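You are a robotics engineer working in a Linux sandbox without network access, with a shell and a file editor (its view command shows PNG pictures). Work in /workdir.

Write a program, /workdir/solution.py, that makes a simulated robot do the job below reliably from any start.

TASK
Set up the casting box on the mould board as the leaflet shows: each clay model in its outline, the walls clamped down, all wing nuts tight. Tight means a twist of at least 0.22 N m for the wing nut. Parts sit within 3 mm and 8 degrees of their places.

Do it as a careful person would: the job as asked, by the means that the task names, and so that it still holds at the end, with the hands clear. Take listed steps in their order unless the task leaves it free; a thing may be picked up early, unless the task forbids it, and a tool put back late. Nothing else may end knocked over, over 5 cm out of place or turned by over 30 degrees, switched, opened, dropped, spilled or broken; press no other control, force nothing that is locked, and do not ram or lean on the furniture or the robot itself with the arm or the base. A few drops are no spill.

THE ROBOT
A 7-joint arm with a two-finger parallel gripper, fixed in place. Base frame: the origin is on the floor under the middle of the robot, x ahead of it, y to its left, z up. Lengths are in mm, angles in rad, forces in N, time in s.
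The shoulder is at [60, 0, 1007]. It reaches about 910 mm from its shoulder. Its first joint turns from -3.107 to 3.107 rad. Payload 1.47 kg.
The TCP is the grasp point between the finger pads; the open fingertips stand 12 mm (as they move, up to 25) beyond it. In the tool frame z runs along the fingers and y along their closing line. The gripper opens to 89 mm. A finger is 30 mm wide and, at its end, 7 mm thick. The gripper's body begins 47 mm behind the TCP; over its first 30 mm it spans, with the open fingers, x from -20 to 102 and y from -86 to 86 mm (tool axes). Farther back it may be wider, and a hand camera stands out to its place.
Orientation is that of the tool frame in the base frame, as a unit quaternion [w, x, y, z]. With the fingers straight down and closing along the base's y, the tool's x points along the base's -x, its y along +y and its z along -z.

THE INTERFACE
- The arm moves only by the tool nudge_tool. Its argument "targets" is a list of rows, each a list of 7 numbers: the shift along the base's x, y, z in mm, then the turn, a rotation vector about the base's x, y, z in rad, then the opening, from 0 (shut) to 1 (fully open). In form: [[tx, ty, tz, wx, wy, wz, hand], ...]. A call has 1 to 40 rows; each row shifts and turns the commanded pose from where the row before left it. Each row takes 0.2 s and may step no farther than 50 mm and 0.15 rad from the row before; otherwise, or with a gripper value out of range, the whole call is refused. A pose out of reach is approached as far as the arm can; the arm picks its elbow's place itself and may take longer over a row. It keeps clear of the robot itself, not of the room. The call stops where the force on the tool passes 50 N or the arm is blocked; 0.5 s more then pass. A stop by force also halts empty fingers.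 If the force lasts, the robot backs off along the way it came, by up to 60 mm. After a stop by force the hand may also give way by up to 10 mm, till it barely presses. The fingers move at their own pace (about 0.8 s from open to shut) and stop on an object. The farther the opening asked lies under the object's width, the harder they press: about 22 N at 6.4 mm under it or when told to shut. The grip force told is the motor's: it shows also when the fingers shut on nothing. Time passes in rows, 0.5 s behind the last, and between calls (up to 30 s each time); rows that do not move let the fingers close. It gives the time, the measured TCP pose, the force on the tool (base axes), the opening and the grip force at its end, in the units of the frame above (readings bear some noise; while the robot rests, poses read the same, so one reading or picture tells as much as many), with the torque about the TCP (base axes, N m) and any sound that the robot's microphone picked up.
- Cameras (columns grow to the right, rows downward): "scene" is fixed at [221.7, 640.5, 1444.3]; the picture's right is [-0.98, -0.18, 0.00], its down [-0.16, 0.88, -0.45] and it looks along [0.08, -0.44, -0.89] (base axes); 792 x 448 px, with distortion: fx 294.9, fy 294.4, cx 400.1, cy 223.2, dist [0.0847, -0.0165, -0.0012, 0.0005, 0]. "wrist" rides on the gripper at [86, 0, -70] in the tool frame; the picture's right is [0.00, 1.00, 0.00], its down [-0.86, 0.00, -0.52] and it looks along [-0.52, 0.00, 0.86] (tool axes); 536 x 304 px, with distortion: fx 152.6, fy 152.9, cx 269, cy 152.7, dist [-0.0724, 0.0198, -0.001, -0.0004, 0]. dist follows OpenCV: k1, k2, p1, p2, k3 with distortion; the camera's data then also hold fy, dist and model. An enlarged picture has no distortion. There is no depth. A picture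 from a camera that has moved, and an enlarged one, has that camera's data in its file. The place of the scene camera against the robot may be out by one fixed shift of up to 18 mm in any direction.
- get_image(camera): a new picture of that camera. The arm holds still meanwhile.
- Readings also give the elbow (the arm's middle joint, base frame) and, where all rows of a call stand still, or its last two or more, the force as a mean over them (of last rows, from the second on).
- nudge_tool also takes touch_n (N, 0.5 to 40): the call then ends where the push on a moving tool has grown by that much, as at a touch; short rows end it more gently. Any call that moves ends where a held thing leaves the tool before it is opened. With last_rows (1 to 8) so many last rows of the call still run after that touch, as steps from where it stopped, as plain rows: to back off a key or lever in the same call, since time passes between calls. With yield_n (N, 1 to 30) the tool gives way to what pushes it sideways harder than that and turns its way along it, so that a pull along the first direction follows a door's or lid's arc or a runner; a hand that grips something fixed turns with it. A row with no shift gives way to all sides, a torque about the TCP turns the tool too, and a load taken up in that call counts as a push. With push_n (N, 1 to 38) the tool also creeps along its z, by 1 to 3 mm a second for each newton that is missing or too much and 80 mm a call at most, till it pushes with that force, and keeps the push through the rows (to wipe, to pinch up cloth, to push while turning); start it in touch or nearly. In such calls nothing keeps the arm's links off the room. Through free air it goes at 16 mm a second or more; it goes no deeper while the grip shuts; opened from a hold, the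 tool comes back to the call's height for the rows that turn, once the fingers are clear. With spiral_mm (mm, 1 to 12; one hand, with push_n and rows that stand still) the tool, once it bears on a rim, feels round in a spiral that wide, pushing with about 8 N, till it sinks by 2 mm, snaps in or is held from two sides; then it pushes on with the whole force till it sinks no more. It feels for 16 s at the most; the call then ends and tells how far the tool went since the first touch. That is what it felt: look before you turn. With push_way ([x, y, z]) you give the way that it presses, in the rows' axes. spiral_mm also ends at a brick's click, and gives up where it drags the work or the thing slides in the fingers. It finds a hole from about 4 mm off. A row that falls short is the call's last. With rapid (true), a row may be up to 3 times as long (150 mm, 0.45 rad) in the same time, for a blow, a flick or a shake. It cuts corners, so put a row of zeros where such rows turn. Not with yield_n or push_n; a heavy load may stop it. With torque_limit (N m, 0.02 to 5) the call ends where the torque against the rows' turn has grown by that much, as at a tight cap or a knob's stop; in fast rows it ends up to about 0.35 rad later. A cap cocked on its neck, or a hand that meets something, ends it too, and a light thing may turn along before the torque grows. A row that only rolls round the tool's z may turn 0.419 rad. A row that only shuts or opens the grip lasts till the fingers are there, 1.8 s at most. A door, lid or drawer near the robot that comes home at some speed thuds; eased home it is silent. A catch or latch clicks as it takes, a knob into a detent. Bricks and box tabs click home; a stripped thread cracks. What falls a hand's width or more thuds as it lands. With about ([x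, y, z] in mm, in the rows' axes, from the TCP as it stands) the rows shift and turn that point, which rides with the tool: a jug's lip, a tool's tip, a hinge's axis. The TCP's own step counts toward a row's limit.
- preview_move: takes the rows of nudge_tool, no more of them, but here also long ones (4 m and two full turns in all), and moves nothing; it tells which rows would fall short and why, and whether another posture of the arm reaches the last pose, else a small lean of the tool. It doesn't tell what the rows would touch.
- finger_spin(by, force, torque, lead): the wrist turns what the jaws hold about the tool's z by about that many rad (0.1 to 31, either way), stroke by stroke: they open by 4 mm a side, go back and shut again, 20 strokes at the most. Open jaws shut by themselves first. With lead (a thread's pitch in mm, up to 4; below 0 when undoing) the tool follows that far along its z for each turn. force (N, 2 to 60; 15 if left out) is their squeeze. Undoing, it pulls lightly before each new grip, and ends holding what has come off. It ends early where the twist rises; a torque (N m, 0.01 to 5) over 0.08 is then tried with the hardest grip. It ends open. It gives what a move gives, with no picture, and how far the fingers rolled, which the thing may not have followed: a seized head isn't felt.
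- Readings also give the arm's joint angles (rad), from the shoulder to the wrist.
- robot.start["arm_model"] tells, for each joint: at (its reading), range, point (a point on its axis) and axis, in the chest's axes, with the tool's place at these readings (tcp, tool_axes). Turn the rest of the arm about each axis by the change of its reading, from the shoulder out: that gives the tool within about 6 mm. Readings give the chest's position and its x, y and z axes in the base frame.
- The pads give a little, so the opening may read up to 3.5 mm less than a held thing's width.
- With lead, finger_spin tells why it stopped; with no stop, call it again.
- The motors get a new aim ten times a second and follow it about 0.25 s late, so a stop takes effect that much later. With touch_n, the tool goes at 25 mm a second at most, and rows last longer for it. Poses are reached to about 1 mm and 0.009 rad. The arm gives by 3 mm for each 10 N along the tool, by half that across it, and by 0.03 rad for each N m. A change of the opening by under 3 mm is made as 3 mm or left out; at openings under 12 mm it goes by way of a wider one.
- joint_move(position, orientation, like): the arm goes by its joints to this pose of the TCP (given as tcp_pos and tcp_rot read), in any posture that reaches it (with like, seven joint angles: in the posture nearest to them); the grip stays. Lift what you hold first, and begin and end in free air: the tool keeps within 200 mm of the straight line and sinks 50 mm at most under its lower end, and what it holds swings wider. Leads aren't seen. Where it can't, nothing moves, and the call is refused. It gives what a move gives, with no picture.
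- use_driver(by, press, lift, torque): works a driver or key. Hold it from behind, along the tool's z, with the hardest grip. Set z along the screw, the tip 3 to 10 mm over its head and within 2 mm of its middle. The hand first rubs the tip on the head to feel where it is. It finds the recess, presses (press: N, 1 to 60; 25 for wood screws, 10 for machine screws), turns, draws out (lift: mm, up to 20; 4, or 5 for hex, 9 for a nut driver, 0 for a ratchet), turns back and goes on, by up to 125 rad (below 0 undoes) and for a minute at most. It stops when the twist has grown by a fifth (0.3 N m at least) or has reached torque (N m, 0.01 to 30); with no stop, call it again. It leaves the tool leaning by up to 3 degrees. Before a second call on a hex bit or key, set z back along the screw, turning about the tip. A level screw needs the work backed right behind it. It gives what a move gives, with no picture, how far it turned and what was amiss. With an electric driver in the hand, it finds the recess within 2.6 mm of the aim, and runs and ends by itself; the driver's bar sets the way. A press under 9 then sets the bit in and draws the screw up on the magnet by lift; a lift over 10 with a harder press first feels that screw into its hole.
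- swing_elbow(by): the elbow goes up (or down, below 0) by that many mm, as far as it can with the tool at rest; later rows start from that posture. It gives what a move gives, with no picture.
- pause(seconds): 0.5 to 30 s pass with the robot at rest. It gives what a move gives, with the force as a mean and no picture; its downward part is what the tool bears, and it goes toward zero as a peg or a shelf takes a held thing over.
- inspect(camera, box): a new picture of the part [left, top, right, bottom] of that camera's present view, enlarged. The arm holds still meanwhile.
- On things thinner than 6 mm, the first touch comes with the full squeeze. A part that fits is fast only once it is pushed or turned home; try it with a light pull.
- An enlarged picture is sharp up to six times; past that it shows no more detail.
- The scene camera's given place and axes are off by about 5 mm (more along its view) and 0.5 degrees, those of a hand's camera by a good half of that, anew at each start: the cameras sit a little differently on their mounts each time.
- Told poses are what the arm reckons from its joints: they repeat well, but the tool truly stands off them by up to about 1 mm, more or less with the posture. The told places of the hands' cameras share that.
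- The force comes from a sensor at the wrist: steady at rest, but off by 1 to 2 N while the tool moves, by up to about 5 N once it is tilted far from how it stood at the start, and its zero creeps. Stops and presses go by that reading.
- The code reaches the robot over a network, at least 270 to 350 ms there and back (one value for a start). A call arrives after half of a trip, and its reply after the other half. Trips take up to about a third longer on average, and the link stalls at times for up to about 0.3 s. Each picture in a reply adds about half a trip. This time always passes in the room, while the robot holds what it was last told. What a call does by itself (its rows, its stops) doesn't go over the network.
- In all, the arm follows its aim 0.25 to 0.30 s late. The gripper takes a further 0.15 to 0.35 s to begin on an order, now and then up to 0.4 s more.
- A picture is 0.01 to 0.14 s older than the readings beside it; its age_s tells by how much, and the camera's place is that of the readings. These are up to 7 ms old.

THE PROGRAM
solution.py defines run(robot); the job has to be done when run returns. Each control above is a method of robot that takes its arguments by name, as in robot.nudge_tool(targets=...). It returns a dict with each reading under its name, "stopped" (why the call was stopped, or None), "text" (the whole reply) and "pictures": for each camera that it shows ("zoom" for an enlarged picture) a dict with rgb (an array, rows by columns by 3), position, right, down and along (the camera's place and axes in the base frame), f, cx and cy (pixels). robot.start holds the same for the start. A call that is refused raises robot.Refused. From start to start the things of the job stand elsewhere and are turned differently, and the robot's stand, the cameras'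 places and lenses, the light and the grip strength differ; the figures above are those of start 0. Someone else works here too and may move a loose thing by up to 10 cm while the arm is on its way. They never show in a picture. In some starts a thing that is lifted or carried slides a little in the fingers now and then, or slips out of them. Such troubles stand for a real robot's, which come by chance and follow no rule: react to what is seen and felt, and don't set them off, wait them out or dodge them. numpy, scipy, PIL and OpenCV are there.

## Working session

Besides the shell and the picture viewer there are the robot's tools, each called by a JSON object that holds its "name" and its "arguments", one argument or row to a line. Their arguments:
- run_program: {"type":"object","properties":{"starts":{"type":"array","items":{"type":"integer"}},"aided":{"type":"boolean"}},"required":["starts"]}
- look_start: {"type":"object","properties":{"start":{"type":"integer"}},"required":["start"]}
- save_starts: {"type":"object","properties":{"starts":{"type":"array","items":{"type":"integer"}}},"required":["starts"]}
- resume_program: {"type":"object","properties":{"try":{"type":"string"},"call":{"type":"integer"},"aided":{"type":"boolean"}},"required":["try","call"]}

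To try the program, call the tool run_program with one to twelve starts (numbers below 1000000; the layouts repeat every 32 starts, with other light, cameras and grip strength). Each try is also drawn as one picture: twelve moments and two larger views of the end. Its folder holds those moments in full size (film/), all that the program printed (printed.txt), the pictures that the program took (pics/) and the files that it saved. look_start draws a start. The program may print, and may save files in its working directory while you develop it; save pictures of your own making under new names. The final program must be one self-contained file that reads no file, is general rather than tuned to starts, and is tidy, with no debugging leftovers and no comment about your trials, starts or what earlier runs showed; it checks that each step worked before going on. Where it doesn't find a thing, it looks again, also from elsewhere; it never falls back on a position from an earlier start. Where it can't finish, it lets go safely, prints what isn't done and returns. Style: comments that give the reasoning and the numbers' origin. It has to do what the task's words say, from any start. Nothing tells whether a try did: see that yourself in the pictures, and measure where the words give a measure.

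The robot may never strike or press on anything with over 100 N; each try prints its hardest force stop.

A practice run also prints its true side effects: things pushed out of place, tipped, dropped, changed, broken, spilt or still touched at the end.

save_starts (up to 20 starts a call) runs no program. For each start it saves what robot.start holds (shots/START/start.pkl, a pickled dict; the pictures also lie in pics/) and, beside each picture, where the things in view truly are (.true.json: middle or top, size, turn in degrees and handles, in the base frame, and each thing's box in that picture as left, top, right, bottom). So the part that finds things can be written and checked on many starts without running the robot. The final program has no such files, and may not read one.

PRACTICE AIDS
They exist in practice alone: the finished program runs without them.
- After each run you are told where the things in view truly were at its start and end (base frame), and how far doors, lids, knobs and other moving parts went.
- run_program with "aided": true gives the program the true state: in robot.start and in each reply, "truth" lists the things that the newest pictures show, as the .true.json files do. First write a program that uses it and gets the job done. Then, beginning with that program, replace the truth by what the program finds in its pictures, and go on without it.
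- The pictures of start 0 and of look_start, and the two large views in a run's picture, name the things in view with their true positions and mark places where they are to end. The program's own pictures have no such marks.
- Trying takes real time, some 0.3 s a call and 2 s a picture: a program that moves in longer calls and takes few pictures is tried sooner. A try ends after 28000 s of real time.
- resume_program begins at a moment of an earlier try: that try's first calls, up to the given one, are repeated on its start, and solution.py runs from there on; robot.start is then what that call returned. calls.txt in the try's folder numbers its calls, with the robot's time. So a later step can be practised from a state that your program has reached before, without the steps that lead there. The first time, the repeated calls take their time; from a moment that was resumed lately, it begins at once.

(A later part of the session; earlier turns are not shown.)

```bash
cd /workdir && cat dev/p5.py dev/p6.py
```

```text
# ---------------------------------------------------------------------------
# What stands on the table, and how the hand can take it.
# ---------------------------------------------------------------------------
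# As an obstacle the leaflet is a stair, so that the hand may work close to its foot.
# The tub is given 12 mm more: it is seen from afar, and is as high as the hand's wide parts.
BULKS = {
    "leaflet": Shape([(rect(-210, 210, 126 * z / 269 - 97, 97), 0, z + 27) for z in range(0, 269, 27)], step=200),
    "tub": Shape([(oval(0, 0, 78.5), 0, 125)], step=200),
}
ROBOT_COLUMN = Shape([(oval(0, 0, 80, sides=12), 0, 400)], step=200)


class Thing:
    def __init__(self, kind, T):
        self.kind, self.shape, self.T = kind, SHAPES[kind], T
        self.bulk = BULKS.get(kind, self.shape)
        self.long = self.shape.radius > 60
        self.placed = False
        self.bad_grasps = []

    @property
    def centre(self):
        return apply(self.T, self.shape.middle)

    @property
    def foot(self):
        return apply(self.T, self.shape.vertices)[:, 2].min()

    def let_go(self, T, level):
        """Takes the pose in which it ends when it is let go at T on a level surface."""
        self.T = T
        if upright(self):
            self.T = flat(*T[:2, 3], level, yaw_of(T))


class Heights:
    """The highest top within a margin of each square millimetre of the table."""
    HALF = 1000

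    def __init__(self, things, floor, margin):
        self.corner = floor[:2] - self.HALF
        self.map = np.full((2 * self.HALF,) * 2, floor[2], np.float32)
        prisms = [apply(T, corners) for shape, T in things for corners in shape.corners]
        for corners in sorted(prisms, key=lambda c: c[:, 2].max()):
            hull = np.round(16 * cv2.convexHull((corners[:, :2] - self.corner).astype(np.float32))).astype(np.int32)
            top = float(max(floor[2], corners[:, 2].max()))
            cv2.fillConvexPoly(self.map, hull, top, shift=4)
            cv2.polylines(self.map, [hull], True, top, int(2 * margin), shift=4)

    def room(self, points):
        """How far the points could sink."""
        x, y = np.round(points[:, :2] - self.corner).astype(int).clip(0, 2 * self.HALF - 1).T
        return (points[:, 2] - self.map[y, x]).min()


class Bench:
    def __init__(self, board, shoulder):
        self.board, self.things, self.rack, self.clutter = board, [], [], []
        self.table = board[2, 3] - BOARD_THICK
        self.floor = np.r_[shoulder[:2], self.table]
        self.fixtures = [(BOARD, board)] + [(STUD, board @ flat(x, y, 0)) for x, y in STUDS]
        # The table is known to be there wherever things have stood on it, and between those places.
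        self.ground = box(BOARD.vertices, board, 0)[:, :2]

    def add(self, thing):
        self.things.append(thing)
        self.ground = np.vstack([self.ground, apply(thing.T, thing.shape.vertices)[:, :2]])

    def on_table(self, points, margin):
        hull = cv2.convexHull(self.ground.astype(np.float32))
        return all(cv2.pointPolygonTest(hull, (float(x), float(y)), True) > margin for x, y, _ in points)

    def loose(self, kind=None):
        return [t for t in self.things if not t.placed and t.kind in KIT and kind in (None, t.kind)]

    def part_at(self, kind, place):
        """The part of this kind that has been put at a place on the board, or None."""
        goal = (self.board @ place)[:2, 3]
        return next((t for t in self.things if t.placed and t.kind == kind and np.linalg.norm(t.T[:2, 3] - goal) < 10),
                    None)

    def screens(self, without=None):
        return self.fixtures + [(t.shape, t.T) for t in self.things if t is not without]

    def heights(self, margin, without=None):
        things = [(t.bulk, t.T) for t in self.things if t is not without] + [(ROBOT_COLUMN, flat(*self.floor))]
        # A model's place counts as filled even before it is, for the sake of its pegs.
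        pegs = [(SHAPES[name], self.board @ KIT[name][0]) for name in MODELS if not without or name != without.kind]
        return Heights(self.fixtures + self.rack + self.clutter + things + pegs, self.floor, margin)


def closing_lines(thing):
    """Where level jaws meet the thing at two points straight across from each other, so that it won't turn.

    Gives frames under the middle of those points, with y along the closing line, and the widths.
    """
    points = apply(thing.T, thing.shape.point)
    for turn in np.radians(np.arange(0, 360, 5)):
        frame = flat(*thing.centre[:2], thing.foot, yaw_of(thing.T) + turn)
        x, y, _ = apply(inv(frame), points).T
        a, b = np.meshgrid(x[y > y.max() - 0.25], x[y < y.min() + 0.25])
        # Of the pairs that face each other within 5 degrees, the one nearest the thing's middle.
        middles = (a + b)[np.abs(a - b) < 0.09 * np.ptp(y)] / 2
        if len(middles) and np.ptp(y) < (26 if thing.long else 50):
            yield frame @ flat(middles[np.abs(middles).argmin()], (y.max() + y.min()) / 2, 0), np.ptp(y)


class Grasp:
    def __init__(self, thing, line, width, offset=0.0, lean=(0.0, 0.0), play=7.0):
        """offset: of the fingers along their width. lean: about tool x and y. play: of each open finger."""
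        self.width, self.gap = width, width + 2 * play
        T = line @ FINGERS_DOWN @ pose(turn=(*lean, 0)) @ pose((offset, 0, -tip_length(width)))
        self.fingers = np.vstack([finger_points(round(width)), finger_points(round(self.gap))])
        self.T = shifted(T, UP * (line[2, 3] + tip_height(thing) - apply(T, self.fingers)[:, 2].min()))
        self.hold = inv(self.T) @ thing.T    # the thing's pose in the tool frame
        # Narrow grips through the thing's middle, with the middle of the pads, hold best.
        astray = np.linalg.norm(line[:2, 3] - thing.centre[:2])
        self.cost = width / 20 + astray / 4 + abs(offset) / thing.shape.radius * 2 + (7 - play) / 4
        self.cost += 5 * sum(abs(wrap(yaw_of(self.T) - yaw, np.pi)) < 0.3 for yaw in thing.bad_grasps)


def tip_height(thing):
    """How far over a thing's foot the fingertips end."""
    if thing.kind == "nut":
        return 3.0 if upright(thing) else 0.6    # a lying nut's lower wing is only 4 mm high
    if "wall" in thing.kind:
        return 30.0    # above the rack's ribs
    return 1.2 if thing.kind == "washer" else 2.0


def upright(thing):
    return lean_of(thing.T) < 0.7    # a nut's balance point, on the rim of its foot, is at 40 degrees


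def placing_grasps(thing):
    """Upright grasps from which the thing can go straight to its place."""
    if thing.kind == "nut":
        return hub_grasps(thing)
    # Long things are held a little toward the camera's end, which brings a slot or hole into its view.
    offsets = {"long wall": [15], "short wall": [15], "bar": [25]}.get(thing.kind, [0, 5, -5, 10, -10])
    return [Grasp(thing, line, width, offset, play=play) for line, width in closing_lines(thing)
            for offset in offsets for play in (7, 4)]


def hub_grasps(nut):
    """Grasps across a standing nut's hub, with its wings between the fingers: so it can't twist out of them."""
    return [Grasp(nut, flat(*nut.T[:2, 3], nut.foot, yaw_of(nut.T) + half), 2 * NUT_HUB, play=play)
            for half in (0, np.pi) for play in (7, 4)]


def tipping_grasps(nut):
    """Grasps across a lying nut's wing ends, with the fingers' edge 8 mm from its foot and the camera beyond."""
    x, y, _ = axis = nut.T[:3, 2]
    line = flat(*(nut.T[:3, 3] + 15.5 * axis)[:2], nut.foot, np.arctan2(-y, -x))
    return [Grasp(nut, line, NUT_SPAN - 0.5, 8.5, play=play) for play in (7, 4)]


def fetching_grasps(thing, along, across):
    """Any grasps that lean by these angles about the closing line and across it."""
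    grasps = []
    for line, width in closing_lines(thing):
        for lean in {(a * across, b * along) for a in (1, -1) for b in (1, -1)}:
            # A leaning finger reaches down with one corner only, so the thing is taken 3 mm from that.
            offsets = [0, 40, -40] if thing.long else [13 * np.sign(lean[1])] if along else [0, 6, -6, 12, -12]
            grasps += [Grasp(thing, line, width, offset, lean, play) for offset in offsets for play in (6, 3.5)]
    return grasps


# ---------------------------------------------------------------------------
# Looking and moving among the things.
# ---------------------------------------------------------------------------
# The camera's line to what it is aimed at, in the tool frame: nearly along the fingers and well clear of them.
SIGHT = np.array([-0.17, 0, 1])
WRIST_LIMIT = 2.75    # the joint ends at 3.05 and drifts by up to 0.3 against this angle


class NoWay(Failed):
    """A move wasn't begun."""


class Worker:
    def __init__(self, robot):
        self.arm = Arm(robot)
        self.pictures = robot.start["pictures"]
        self.mount = inv(self.arm.T) @ told_camera(self.pictures["wrist"])
        self.correction = np.eye(4)
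        self.ceiling = self.pictures["scene"]["position"][2] - 60    # the scene camera hangs over the table
        self.bench = None
        self.held = self.hold = self.width = None    # the thing in the jaws, its pose there, its width

    def hand_points(self, T, gap):
        wrist = apply(flat(0, 0, 0, -self.arm.polar(T)[3]), WRIST_POINTS)
        return apply(T, np.vstack([body_points(round(gap)), wrist]))

    def moving_points(self, T):
        """Points all over the hand, with the tool at T, and over what it holds."""
        points = [self.hand_points(T, self.arm.gap), apply(T, finger_points(round(self.arm.gap))[::3])]
        return np.vstack(points + ([apply(T @ self.hold, self.held.shape.point)] if self.held else []))

    def reaches(self, T, in_passing=False):
        """Whether the arm gets to T with its wrist bent (a straight wrist may flip) and under the ceiling.

        Poses in passing have looser limits, so that there is a way between any two that are within the strict ones.
        """
        q, slack = self.arm.posture(T), float(in_passing)
        return (q is not None and q[5] > 0.33 - 0.13 * slack
                and abs(self.arm.polar(T)[3]) < WRIST_LIMIT + 0.1 + 0.05 * slack
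                and self.hand_points(T, 0)[:, 2].max() < self.ceiling + 20 * slack)

    def routes(self, start, target):
        """Up, across and down: level with the higher end first, and drawn in toward the robot if need be."""
        def over(T, z):
            poses = (shifted(T, UP * rise) for rise in np.arange(z - T[2, 3], 0, -15))
            return next(filter(self.reaches, poses), T)

        ends = [self.arm.polar(T) for T in (start, target)]
        low, high = sorted(end[2] for end in ends)
        for z in [*np.arange(high, self.ceiling - 200, 15), *np.arange(high - 20, low, -20)]:
            first, last = over(start, z), over(target, z)
            for radius in (np.inf, 620, 500, 380):
                if radius == np.inf or radius < max(end[1] for end in ends):
                    middle = [self.arm.cartesian([end[0], min(end[1], radius), z, *end[3:]]) for end in ends]
                    corners = [start, first, *middle, last, target]
                    yield [(a, b) for a, b in zip(corners, corners[1:]) if not np.allclose(a, b, atol=1e-3)]
        yield [(start, target)]

    def travel(self, target):
        """Goes to target by a way that keeps 12 mm beside and 10 mm above everything."""
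        arm, heights = self.arm, self.bench.heights(12, self.held)

        def lift(T):    # straight up from a free pose is free
            return any(np.allclose(T[:2], end[:2], atol=1e-3) and T[2, 3] > end[2, 3] - 0.1
                       for end in (arm.aim, target))

        for legs in self.routes(arm.aim, target):
            poses = [T for a, b in legs for T in arm.path(a, b, 14, 0.06) if not lift(T)]
            if (all(heights.room(self.moving_points(T)) > 10 for T in poses)
                    and all(self.reaches(T, in_passing=True) for T in poses[::4])):
                # The motors lag, so a row of rest keeps them from cutting a corner.
                arm.follow([T for a, b in legs for T in arm.path(a, b) + [b]], rest=1)
                return self.arrive(target)
        raise NoWay("there is no free way for the hand")

    def move(self, target, step=20.0):
        self.arm.move(target, step)
        self.arrive(target)

    def rise(self, height):
        self.move(shifted(self.arm.aim, UP * height), 15 if self.held else 30)

    def arrive(self, target):
        arm, stopped = self.arm, self.arm.stopped
        self.check_grip()
        distance, angle = arm.error(target)
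        if stopped or distance > 5 or angle > 0.04:
            arm.aim = arm.T
            raise Failed(f"the arm didn't arrive: {stopped or 'it fell short'}")
        arm.settle()

    def lower(self, target, step, touch):
        """Goes straight down to target's height or until it touches; gives how far above that it ended."""
        arm, start = self.arm, self.arm.aim
        arm.move(shifted(start, UP * (target[2, 3] - start[2, 3])), step, touch_n=touch)
        if arm.stopped:    # a touch leaves the commanded pose on the line that it came down
            arm.aim = shifted(start, UP * (arm.T[2, 3] - start[2, 3]))
        self.check_grip()
        return arm.T[2, 3] - target[2, 3]

    def check_grip(self):
        arm, thing = self.arm, self.held
        if not thing:
            return
        thing.T = arm.T @ self.hold
        if arm.stopped and "force" not in arm.stopped:
            arm.set_gap(0)    # gives empty fingers the time to shut
        if arm.gap < 2.5:    # less than a nut's wing, the thinnest thing here
            fall = self.bench.heights(1, thing).room(apply(thing.T, thing.shape.vertices))
            self.held, thing.T = None, shifted(thing.T, -UP * max(fall, 0))
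            raise Failed(f"the {thing.kind} slipped out of the fingers")
        if arm.gap < self.width - 6:
            self.width = arm.gap
            raise Failed(f"the {thing.kind} has turned in the fingers")

    def look(self, points):
        """An enlarged picture from the hand camera that holds these points."""
        arm, camera = self.arm, self.arm.T @ self.mount
        lens = Picture({**self.pictures["wrist"], **dict(zip(("right", "down", "along", "position"), camera[:3].T))},
                       self.correction)
        size = np.array(lens.rgb.shape[1::-1])
        pixels = lens.project(points).clip(0, size)
        half = size / 2 * np.clip(((np.ptp(pixels, axis=0) + 4) / size).max(), 1 / 6, 1)
        middle = np.clip((pixels.min(0) + pixels.max(0)) / 2, half, size - half)
        reply = arm.robot.inspect(camera="wrist", box=[round(v) for v in (*(middle - half), *(middle + half))])
        # The fingers are drawn 1 mm wide of their places, lest they hide the edges that they touch.
        return Picture(reply["pictures"]["zoom"], self.correction, [(finger_shape(round(arm.gap + 2)), arm.T)])

    def tool_pose(self, point, wrist, out=0.0, side=0.0):
        """The pose with the TCP at a point, leaning outward and sideways by these angles."""
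        bearing, radius, z, *_ = self.arm.polar(flat(*point) @ FINGERS_DOWN)
        c, s = np.cos(bearing), np.sin(bearing)
        return self.arm.cartesian([bearing, radius, z, wrist, out * s + side * c, side * s - out * c])

    def view_pose(self, point, height, wrist, out=0.0, side=0.0):
        """The tool pose from which the camera looks at a point from that height above it."""
        T = self.tool_pose(point, wrist, out, side)
        ray = T[:3, :3] @ SIGHT
        return shifted(T, ray * height / ray[2] - T[:3, :3] @ self.mount[:3, 3])

    def go_to_view(self, point, height, wrist=0.0, out=0.0):
        """Travels to the free view of a point that is most like the one asked for."""
        heights = self.bench.heights(14)
        options = sorted(itertools.product((1, 0.87, 0.75, 1.25, 1.5), {wrist, 0, 1.2, -1.2, 2.3, -2.3},
                                           np.arange(0, 0.9, 0.12)),
                         key=lambda o: abs(o[0] - 1) + abs(o[1] - wrist) / 2 + abs(o[2] - out))
        poses = (self.view_pose(point, height * scale, turn, lean) for scale, turn, lean in options)
        free = (T for T in poses if heights.room(self.moving_points(T)) > 15 and self.reaches(T))
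        for T in itertools.islice(free, 6):
            with contextlib.suppress(NoWay):
                self.travel(T)
                # Each move lets the elbow drift sideways a little, which eats up reach.
                if abs(self.arm.joints[2]) > 0.3 and heights.room(self.moving_points(T)) > 40:
                    self.arm.straighten(T)
                return
        raise NoWay("there is no free place for the camera")
```

```bash
cd /workdir && cat dev/p7.py dev/p8.py
```

```text
# ---------------------------------------------------------------------------
# Knowing where things are.
# ---------------------------------------------------------------------------
RACK_FLOOR = 6.0    # the walls stand that far above the table
# The table is surveyed in tiles of 430 x 340 mm round the board; the second set lies across the first's seams.
TILE_HALF = (215, 170)
TILES = ([(0, 250), (-400, 250), (-400, -60), (0, -60), (400, -60), (400, 280)],
         [(500, 100), (250, -100), (250, 150), (200, 300), (-200, 300), (-250, 100), (-250, -100), (-520, 100)])
# Large things are identified first, so that parts of them aren't taken for small ones.
SURVEY_ORDER = (["leaflet"], ["tub"], ["long wall"], ["short wall"], ["bar"], list(MODELS), ["nut"], ["washer"])


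class Finder(Worker):
    def find_board(self):
        """Finds the board, and from several views of it the hand camera's true place."""
        arm = self.arm
        arm.set_gap(FULL_GAP)
        # The arm may start above the ceiling, with its wrist at the end stop and its elbow to one side.
        height = min(arm.T[2, 3], self.ceiling - 295)
        self.rise(height - arm.T[2, 3])
        arm.straighten(self.tool_pose(arm.T[:3, 3], 0))
        score, board = max((spot_board(Picture(data), arm.shoulder, 800) for data in self.pictures.values()),
                           key=lambda found: found[0])
        for bearing in (0.3, 1.0, -0.4, 1.7):
            if score > 0.6:
                self.bench = Bench(board, arm.shoulder)
                self.go_to_view(board[:3, 3], 260, out=0.12)
                guesses = [board @ flat(0, 0, z, yaw + half) for z in range(-24, 25, 12)
                           for yaw in np.radians(range(-4, 5, 2)) for half in (0, np.pi)]
                picture = self.look(box(OUTLINES.point, board, 36))
                fit = fit_outlines(picture, guesses, 36)
                if fit.support > 0.7:
                    return self.calibrate(picture, fit.T)
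            # The arm may hide the board: look again, with both cameras, with the arm elsewhere.
            arm.move(arm.cartesian([bearing, 380, height, 0, 0, 0]))
            views = [Picture(arm.robot.get_image(camera=name)["pictures"][name]) for name in self.pictures]
            score, board = max((spot_board(view, arm.shoulder, 800) for view in views), key=lambda found: found[0])
        raise Failed("the mould board wasn't found")

    def calibrate(self, picture, board):
        pictures, boards = [picture], [board]
        board = flat(*board[:3, 3], yaw_of(board))
        self.bench = Bench(board, self.arm.shoulder)
        sideways = unit(np.cross(UP, board[:3, 3] - self.arm.shoulder))
        # Turning the wrist shows the camera's offset, leaning its height, and going sideways its roll.
        for shift, wrist, out, side in ((0, 2.3, 0, 0), (0, 1.1, 0, 0.3), (140, 0, 0.1, 0), (0, 0, 0.4, 0),
                                        (-140, 0, 0.1, 0), (0, -1.1, 0, -0.3), (0, -2.3, 0, 0), (0, 0, -0.15, 0)):
            T = self.view_pose(board[:3, 3] + shift * sideways, 215, wrist, out, side)
            if not self.reaches(T):
                continue
            with contextlib.suppress(NoWay):
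                self.travel(T)
                picture = self.look(box(OUTLINES.point, board, 12))
                fit = fit_outlines(picture, [shifted(board, UP * z) for z in (-5, 0, 5)], 15)
                if fit.support > 0.7:
                    pictures.append(picture)
                    boards.append(fit.T)
        self.correction, board, scatter = calibrate(pictures, boards)
        if len(pictures) < 4 or scatter > 0.8:
            raise Failed("the views of the board don't agree")
        self.bench = Bench(board, self.arm.shoulder)

    def missing(self):
        wanted = {"leaflet": 1, "tub": 1, **{kind: len(places) for kind, places in KIT.items()}}
        kinds = [thing.kind for thing in self.bench.things]
        return [kind for kind, count in wanted.items() for _ in range(count - kinds.count(kind))]

    def levels(self, kind, everywhere):
        """The heights at which a kind of thing is looked for: where it starts, or wherever it may end up."""
        table, board = self.bench.table, self.bench.board[2, 3]
        start = table + RACK_FLOOR * ("wall" in kind)
        if not everywhere or kind not in KIT:
            return [start]
        place = board + KIT[kind][0][2, 3] + THREAD_START * (kind == "nut")
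        return list(dict.fromkeys([start, table, board, place]))

    def identify(self, pictures, frame, half, kinds, keep, least, everywhere, without=None):
        """Things of these kinds that the pictures show beside the known ones, the clearest first."""
        bench, found = self.bench, []
        for level in self.levels(kinds[0], everywhere):
            search = Search(pictures, shifted(frame, UP * (level - frame[2, 3])), half, bench.screens(without))
            raised = level > bench.table + RACK_FLOOR
            for kind in kinds:
                for merit, T in search.find(kind, keep, 0.05 if raised else 0.003):
                    thing = Thing(kind, T)
                    spot = apply(inv(bench.board), thing.centre)[:2]
                    on_board = (np.abs(spot) < BOARD_HALF).all()
                    # Above the board, only a stud holds a small thing up.
                    upheld = (level <= bench.board[2, 3] or thing.long
                              or np.linalg.norm(spot - STUDS, axis=1).min() < 4)
                    # The tub's outline is so plain that a part of it is enough.
                    if merit > (0.6 if kind == "tub" else least) and on_board == raised and upheld:
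                        found.append((merit, thing))
        return [thing for _, thing in sorted(found, key=lambda f: -f[0])]

    def survey(self, tiles, everywhere=False):
        """Looks the table over for whatever isn't on the bench's list."""
        bench, pictures = self.bench, []
        for x, y in tiles:
            tile = bench.board @ flat(x, y, -BOARD_THICK)
            with contextlib.suppress(NoWay):
                self.go_to_view(tile[:3, 3], 300, out=0.36)
                pictures.append(self.look(apply(tile, np.c_[rect(-1, 1, -1, 1) * TILE_HALF, np.zeros(4)])))
        if not pictures:
            raise Failed("the camera can't be brought over the table")
        for group in SURVEY_ORDER:
            missing = [kind for kind in self.missing() if kind in group]
            if missing:
                keep = 4 + 2 * missing.count(missing[0])
                for thing in self.identify(pictures, bench.board @ flat(0, 130, 0), (660, 375), sorted(set(missing)),
                                           keep, 0.72, everywhere):
                    if thing.kind in self.missing() and self.fits_in(thing):
                        bench.add(thing)
        walls = [thing for thing in bench.loose() if "wall" in thing.kind]
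        if walls and not bench.rack:
            x, y, _ = np.mean([wall.centre for wall in walls], axis=0)
            bench.rack = [(RACK, flat(x, y, bench.table, yaw_of(walls[0].T)))]

    def fits_in(self, thing):
        """Whether a newly found thing has its place to itself."""
        x, y, _ = apply(inv(thing.T), self.bench.board[:3, 3])
        if thing.kind == "leaflet" and (-y < abs(x) or apply(inv(self.bench.board), thing.centre)[1] < 0):
            return False    # it stands behind the board and faces it; elsewhere a table's corner looks the same
        inner = apply(thing.T, thing.shape.middle + 0.8 * (thing.shape.point - thing.shape.middle))
        return not any(other.shape.holds(apply(inv(other.T), inner)).any() for other in self.bench.things)

    def locate(self, thing):
        """Brings a thing's pose up to date by a close look; if it has gone, by wider looks and from other sides."""
        wrist = wrap(self.arm.polar(thing.T @ FINGERS_DOWN)[3] + np.pi / 2, np.pi) if thing.long else 0.0
        close, reach = (210, 20) if thing.long else (150, 25)
        for height, turn, margin in ((close, wrist, reach), (260, 0, 130), (260, 1.5, 160), (260, -1.5, 160)):
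            self.go_to_view(thing.centre, height, turn)
            picture = self.look(box(thing.shape.vertices, thing.T, margin))
            for everywhere in (False, True):
                found = self.identify([picture], flat(*thing.centre), [thing.shape.radius + margin] * 2, [thing.kind],
                                      4, 0.75 if thing.long else 0.9, everywhere, thing)
                if found:
                    moved = np.linalg.norm(found[0].centre - thing.centre)
                    thing.T = found[0].T
                    return margin == reach or moved < 3 or self.locate(thing)
        return False

    def find(self, kind, near):
        """A loose thing of this kind, freshly located."""
        bench = self.bench
        for tiles in (None, *TILES):
            if tiles:
                self.survey(tiles, everywhere=True)
            # What has been missed twice waits until its fellows are out of the way.
            for thing in sorted(bench.loose(kind), key=lambda t: (len(t.bad_grasps) // 2, not upright(t),
                                                                  np.linalg.norm(t.centre - near))):
                if self.locate(thing):
                    return thing
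                bench.things.remove(thing)
        raise Failed(f"no {kind} is to be found")


# ---------------------------------------------------------------------------
# Taking things and putting them in their places.
# ---------------------------------------------------------------------------
# How far above its place a part first meets what takes it (a model meets its pegs).
ENTRY = {"long wall": GROOVE_DEPTH, "short wall": WALL_HEIGHT, "bar": STUD_TOP - WALL_TOP,
         "washer": STUD_TOP - WALL_TOP - BAR_THICK, "nut": 10.5, **dict.fromkeys(MODELS, 11.0)}
# In how many turns about the vertical a part fits its place.
SYMMETRY = {**dict.fromkeys(MODELS, 1), "leaf": 2, "long wall": 2, "short wall": 2, "bar": 2, "washer": 8, "nut": 24}
# A nut that is tipped up this far, to about 30 degrees from upright, falls onto its foot.
# Tipped farther, the wrist would touch the table.
TIPPINGS = np.radians((65, 62, 59))


class Fitter(Finder):
    def choose(self, thing, grasps, goals=()):
        """The best free grasp, and the best of the goals for it, or None."""
        whole = self.bench.heights(6)
        maps = [(self.bench.heights(margin, thing), cost) for margin, cost in ((7, 0), (4, 0.7), (2, 2))]

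        def trouble(T, fingers, gap):
            fingers = apply(T, fingers)
            cost = next((cost for heights, cost in maps if heights.room(fingers) > 0.3), np.inf)
            if cost == np.inf or whole.room(self.hand_points(T, gap)) < 4:
                return np.inf
            in_reach = self.reaches(T) and self.reaches(shifted(T, UP * 50))
            return cost + 0.3 * abs(self.arm.polar(T)[3]) if in_reach else np.inf

        least, best = np.inf, None
        for grasp in sorted(grasps, key=lambda grasp: grasp.cost):
            cost = grasp.cost + trouble(grasp.T, grasp.fingers, grasp.gap) if grasp.cost < least else np.inf
            for goal in (goals or [None]) if cost < least else []:
                total, gap = cost, round(grasp.width + 8)
                if goals:
                    fingers = np.vstack([finger_points(round(grasp.width)), finger_points(gap)])
                    total += trouble(goal @ inv(grasp.hold), fingers, gap)
                if total < least:
                    least, best = total, (grasp, goal)
        return best

    def plan(self, thing):
        """The grasp for a thing's next step and the pose that it leads to (none for a lying nut), or None."""
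        kind = thing.kind
        if kind == "nut" and not upright(thing):
            return self.choose(thing, tipping_grasps(thing))
        place = self.bench.board @ next(place for place in KIT[kind] if not self.bench.part_at(kind, place))
        turns = np.linspace(0, 2 * np.pi, SYMMETRY[kind], endpoint=False)
        return self.choose(thing, placing_grasps(thing),
                           [place @ flat(0, 0, THREAD_START * (kind == "nut"), turn) for turn in turns])

    def pick(self, thing, grasp):
        arm = self.arm
        thing.bad_grasps.append(yaw_of(grasp.T))    # until it has held
        arm.set_gap(grasp.gap)
        height = np.ptp(apply(thing.T, thing.shape.vertices)[:, 2])
        self.travel(shifted(grasp.T, UP * (height - tip_height(thing) + 12)))
        if self.lower(grasp.T, 3.5, 4) > 2.5:
            raise Failed(f"a finger met something on the way down to the {thing.kind}")
        arm.set_gap(0)
        if abs(arm.gap - grasp.width) > 4:
            raise Failed(f"the jaws shut to {arm.gap:.0f} mm, the {thing.kind} measures {grasp.width:.0f}")
        self.held, self.hold, self.width = thing, grasp.hold, arm.gap
        self.rise(30)
        thing.bad_grasps.pop()

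    def release(self, play=4.0, rise=60.0):
        self.held = None
        self.arm.set_gap(self.arm.gap + 2 * play)
        if rise:
            self.rise(rise)

    def free_spots(self, poses_at):
        """Tool poses with the held thing on a free part of the table, the nearest first.

        poses_at(point) gives the tool poses to try with the TCP over a point.
        """
        arm, bench, shape = self.arm, self.bench, self.held.shape
        # The wide margin leaves room for the fingers on any side afterwards.
        wide, near = bench.heights(32, self.held), bench.heights(10, self.held)
        spots = [arm.cartesian([bearing, radius, bench.table + 60, 0, 0, 0])[:3, 3]
                 for radius in range(380, 661, 20) for bearing in np.arange(-1.5, 2.4, 0.05)]
        for spot in sorted(spots, key=lambda spot: np.linalg.norm(spot - arm.T[:3, 3])):
            for T in poses_at(spot) if wide.room(spot[None]) > 59 and bench.on_table([spot], 10) else []:
                T = shifted(T, UP * (bench.table - apply(T @ self.hold, shape.vertices)[:, 2].min()))
                if (wide.room(apply(T @ self.hold, shape.point)) > -1 and near.room(self.hand_points(T, 60)) > 4
                        and bench.on_table(box(shape.vertices, T @ self.hold, 0), 10)):
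                    yield T

    def best_spot(self, poses_at):
        """The nearest free spot from which the held thing can make its next step; failing that, the nearest."""
        thing, spots = self.held, list(itertools.islice(self.free_spots(poses_at), 40))
        if not spots:
            raise Failed(f"there is no free spot for the {thing.kind}")
        for T in spots:
            thing.let_go(T @ self.hold, self.bench.table)
            planned = self.plan(thing)
            # The wrist keeps 0.5 rad in hand, as the thing won't lie just as planned.
            if planned and abs(self.arm.polar(planned[0].T)[3]) < WRIST_LIMIT - 0.5:
                return T
        return spots[0]

    def put_down(self, T, play, rise):
        """From just above T, lowers the held thing until the table takes it, and lets it go."""
        early = self.lower(shifted(T, -UP * 25), 1.5, 2.5) - 25
        if early > 4:    # either something lies there, or the thing hangs lower than thought: another spot will tell
            self.bench.clutter.append((self.held.shape, self.held.T))
            self.hold = inv(self.arm.T) @ shifted(self.held.T, -UP * early)
            raise Failed(f"the {self.held.kind} touched down too early")
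        self.held.let_go(self.held.T, self.bench.table)
        self.release(play, rise)

    def set_aside(self):
        """Puts the held thing down where the upright hand reaches it easily."""
        arm = self.arm

        def poses_at(spot):
            swing = arm.polar(flat(*spot) @ FINGERS_DOWN)[0] - arm.polar(arm.T)[0]
            turns = (0, 0.5, -0.5, 1, -1, 1.5, -1.5)
            return filter(self.reaches, (flat(*spot, swing + turn) @ pose(turn=rotvec(arm.T)) for turn in turns))

        T = self.best_spot(poses_at)
        self.travel(shifted(T, UP * 25))
        self.put_down(T, 7, 60)

    def fetch(self, thing):
        """Moves a thing from where it can't be taken properly, leaning the hand as little as its reach needs."""
        for along, across in ((0, 0), (0.2, 0), (0.35, 0), (0.5, 0), (0, 0.14), (0.35, 0.14), (0.55, 0.14), (0.7, 0.2)):
            if across and "wall" in thing.kind:    # the jaws would tilt it, and it would topple when let go
                break
            best = self.choose(thing, fetching_grasps(thing, along, across))
            if best:
                self.pick(thing, best[0])
                self.set_aside()
                return True
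        return False

    def make_way(self, thing):
        """Gets a thing, or else a neighbour that hems it in, onto a free spot."""
        if self.fetch(thing):
            return
        thing.bad_grasps.append(0.0)
        for other in sorted(self.bench.loose(), key=lambda t: np.linalg.norm(t.centre - thing.centre))[1:4]:
            if "wall" not in other.kind and self.locate(other) and self.fetch(other):
                return
        raise Failed(f"the {thing.kind} can't be taken where it lies")

    def stand_up(self, nut, grasp):
        """Tips a lying nut onto its foot: the hand leans over, in the arm's own plane, and lets it go on the table."""
        self.pick(nut, grasp)

        def poses_at(spot):
            poses = [self.tool_pose(spot, 0, angle) for angle in TIPPINGS] if self.arm.radius(spot) > 510 else []
            return [T for T in poses if self.arm.posture(T) is not None]    # nearer in, the elbow would fold up

        tipped = self.best_spot(poses_at)
        above = self.tool_pose(tipped[:3, 3] + UP * 100, 0)
        self.travel(above)
        if abs(self.arm.joints[2]) > 0.1:
            self.arm.straighten(above)
        try:
            self.move(shifted(tipped, UP * 100))
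            self.move(shifted(tipped, UP * 12))
            self.put_down(tipped, 7.5, 0)
        finally:
            self.arm.move(shifted(tipped, UP * 100), 20)
            self.arm.move(above)

    def measure_hold(self):
        """Finds how the held thing really sits in the jaws."""
        thing, tool = self.held, self.arm.T
        shape, axes, expected = thing.shape, tool[:3, :3], tool @ self.hold
        picture = self.look(box(shape.vertices, expected, 14))
        # The jaws square and centre a flat-sided thing; the rest is as the grasp left it.
        firm = (3, 0.3, 0.7, 0.004, 0.01, 0.003) if thing.long else (2.5, 1, 0.7, 0.02, 0.02, 0.1)
        fit = refine(shape, expected, [picture], firm, axes)
        # It may also have slid along the pads, or turned between them.
        pitches, yaws = (np.arange(-0.2, 0.21, 0.02), [0]) if thing.long else [np.arange(-0.3, 0.31, 0.1)] * 2
        pad = pose((0, 0, tip_length(self.width) - 6))
        poses = [tool @ pad @ pose(turn=(0, pitch, yaw)) @ inv(pad) @ self.hold for pitch in pitches for yaw in yaws]
        for guess in sweep(shape, poses, grid(axes[:, 0], axes[:, 2], 14, 8, 1), [picture], 0.7):
            slid = refine(shape, guess, [picture], np.multiply(firm, (1, 1, 4, 1, 4, 1)), axes)
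            if slid.support > fit.support + 0.06:
                fit = slid
        if fit.support < 0.45:
            raise Failed(f"the {thing.kind} doesn't sit in the jaws as it should")
        self.hold = inv(tool) @ fit.T
        return fit

    def seat(self, goal):
        """Lowers the held part into its place. It is in when the hand gets within 2 mm of the place's height.

        The fits leave under 1 mm of play, about what the arm is out by. So a part that lands on a rim is
        lifted and tried 0.9 to 1.7 mm aside, each time in a new direction (by the golden angle, 2.4 rad).
        """
        arm, kind = self.arm, self.held.kind
        for attempt in range(3):
            self.travel(shifted(goal @ inv(self.hold), UP * (ENTRY[kind] + 12)))
            self.measure_hold()
            height = ENTRY[kind] + 5
            for probe in range(7):
                radius, angle = 0.9 * probe ** 0.35, 2.4 * (probe + 7 * attempt) - 0.8
                home = goal @ flat(radius * np.cos(angle), radius * np.sin(angle), 0) @ inv(self.hold)
                self.move(shifted(home, UP * height))
                for step, touch in ((2, 3), (1.5, 7)):
                    if height > 0.8:
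                        height = self.lower(shifted(home, -UP * 4), step, touch) - 4
                if height <= 2:
                    return
                self.rise(3)
                height += 3
            self.rise(max(0, ENTRY[kind] + 12 - height))
        raise Failed(f"the {kind} doesn't go into its place")

    def sits(self, thing, picture=None):
        """Whether a part is seen at its pose, within 2.3 mm and 5 degrees, from here or from another side."""
        for wrist in (None, 0.8, -0.8):
            if wrist:
                self.go_to_view(thing.centre, 210 if thing.long else 150, wrist)
            if wrist or not picture:
                picture = self.look(box(thing.shape.vertices, thing.T, 12))
            fit = refine(thing.shape, thing.T, [picture], (3, 3, 0.2, 0.003, 0.003, 0.1),
                         screens=self.bench.screens(thing))
            off = difference(fit.T, thing.T, np.eye(3))
            if fit.support > 0.5 and np.linalg.norm(off[:3]) < 2.3 and abs(off[5]) < 0.09:
                return True
        return False

    def clear_hand(self):
        """After any trouble: ends with the jaws empty and above the things."""
        if not self.held:
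            self.arm.set_gap(self.arm.gap + 8)
        heights = self.bench.heights(2, self.held)
        self.rise(np.clip(25 - heights.room(self.moving_points(self.arm.T)), 0, 70))
        if self.held:
            self.set_aside()
```

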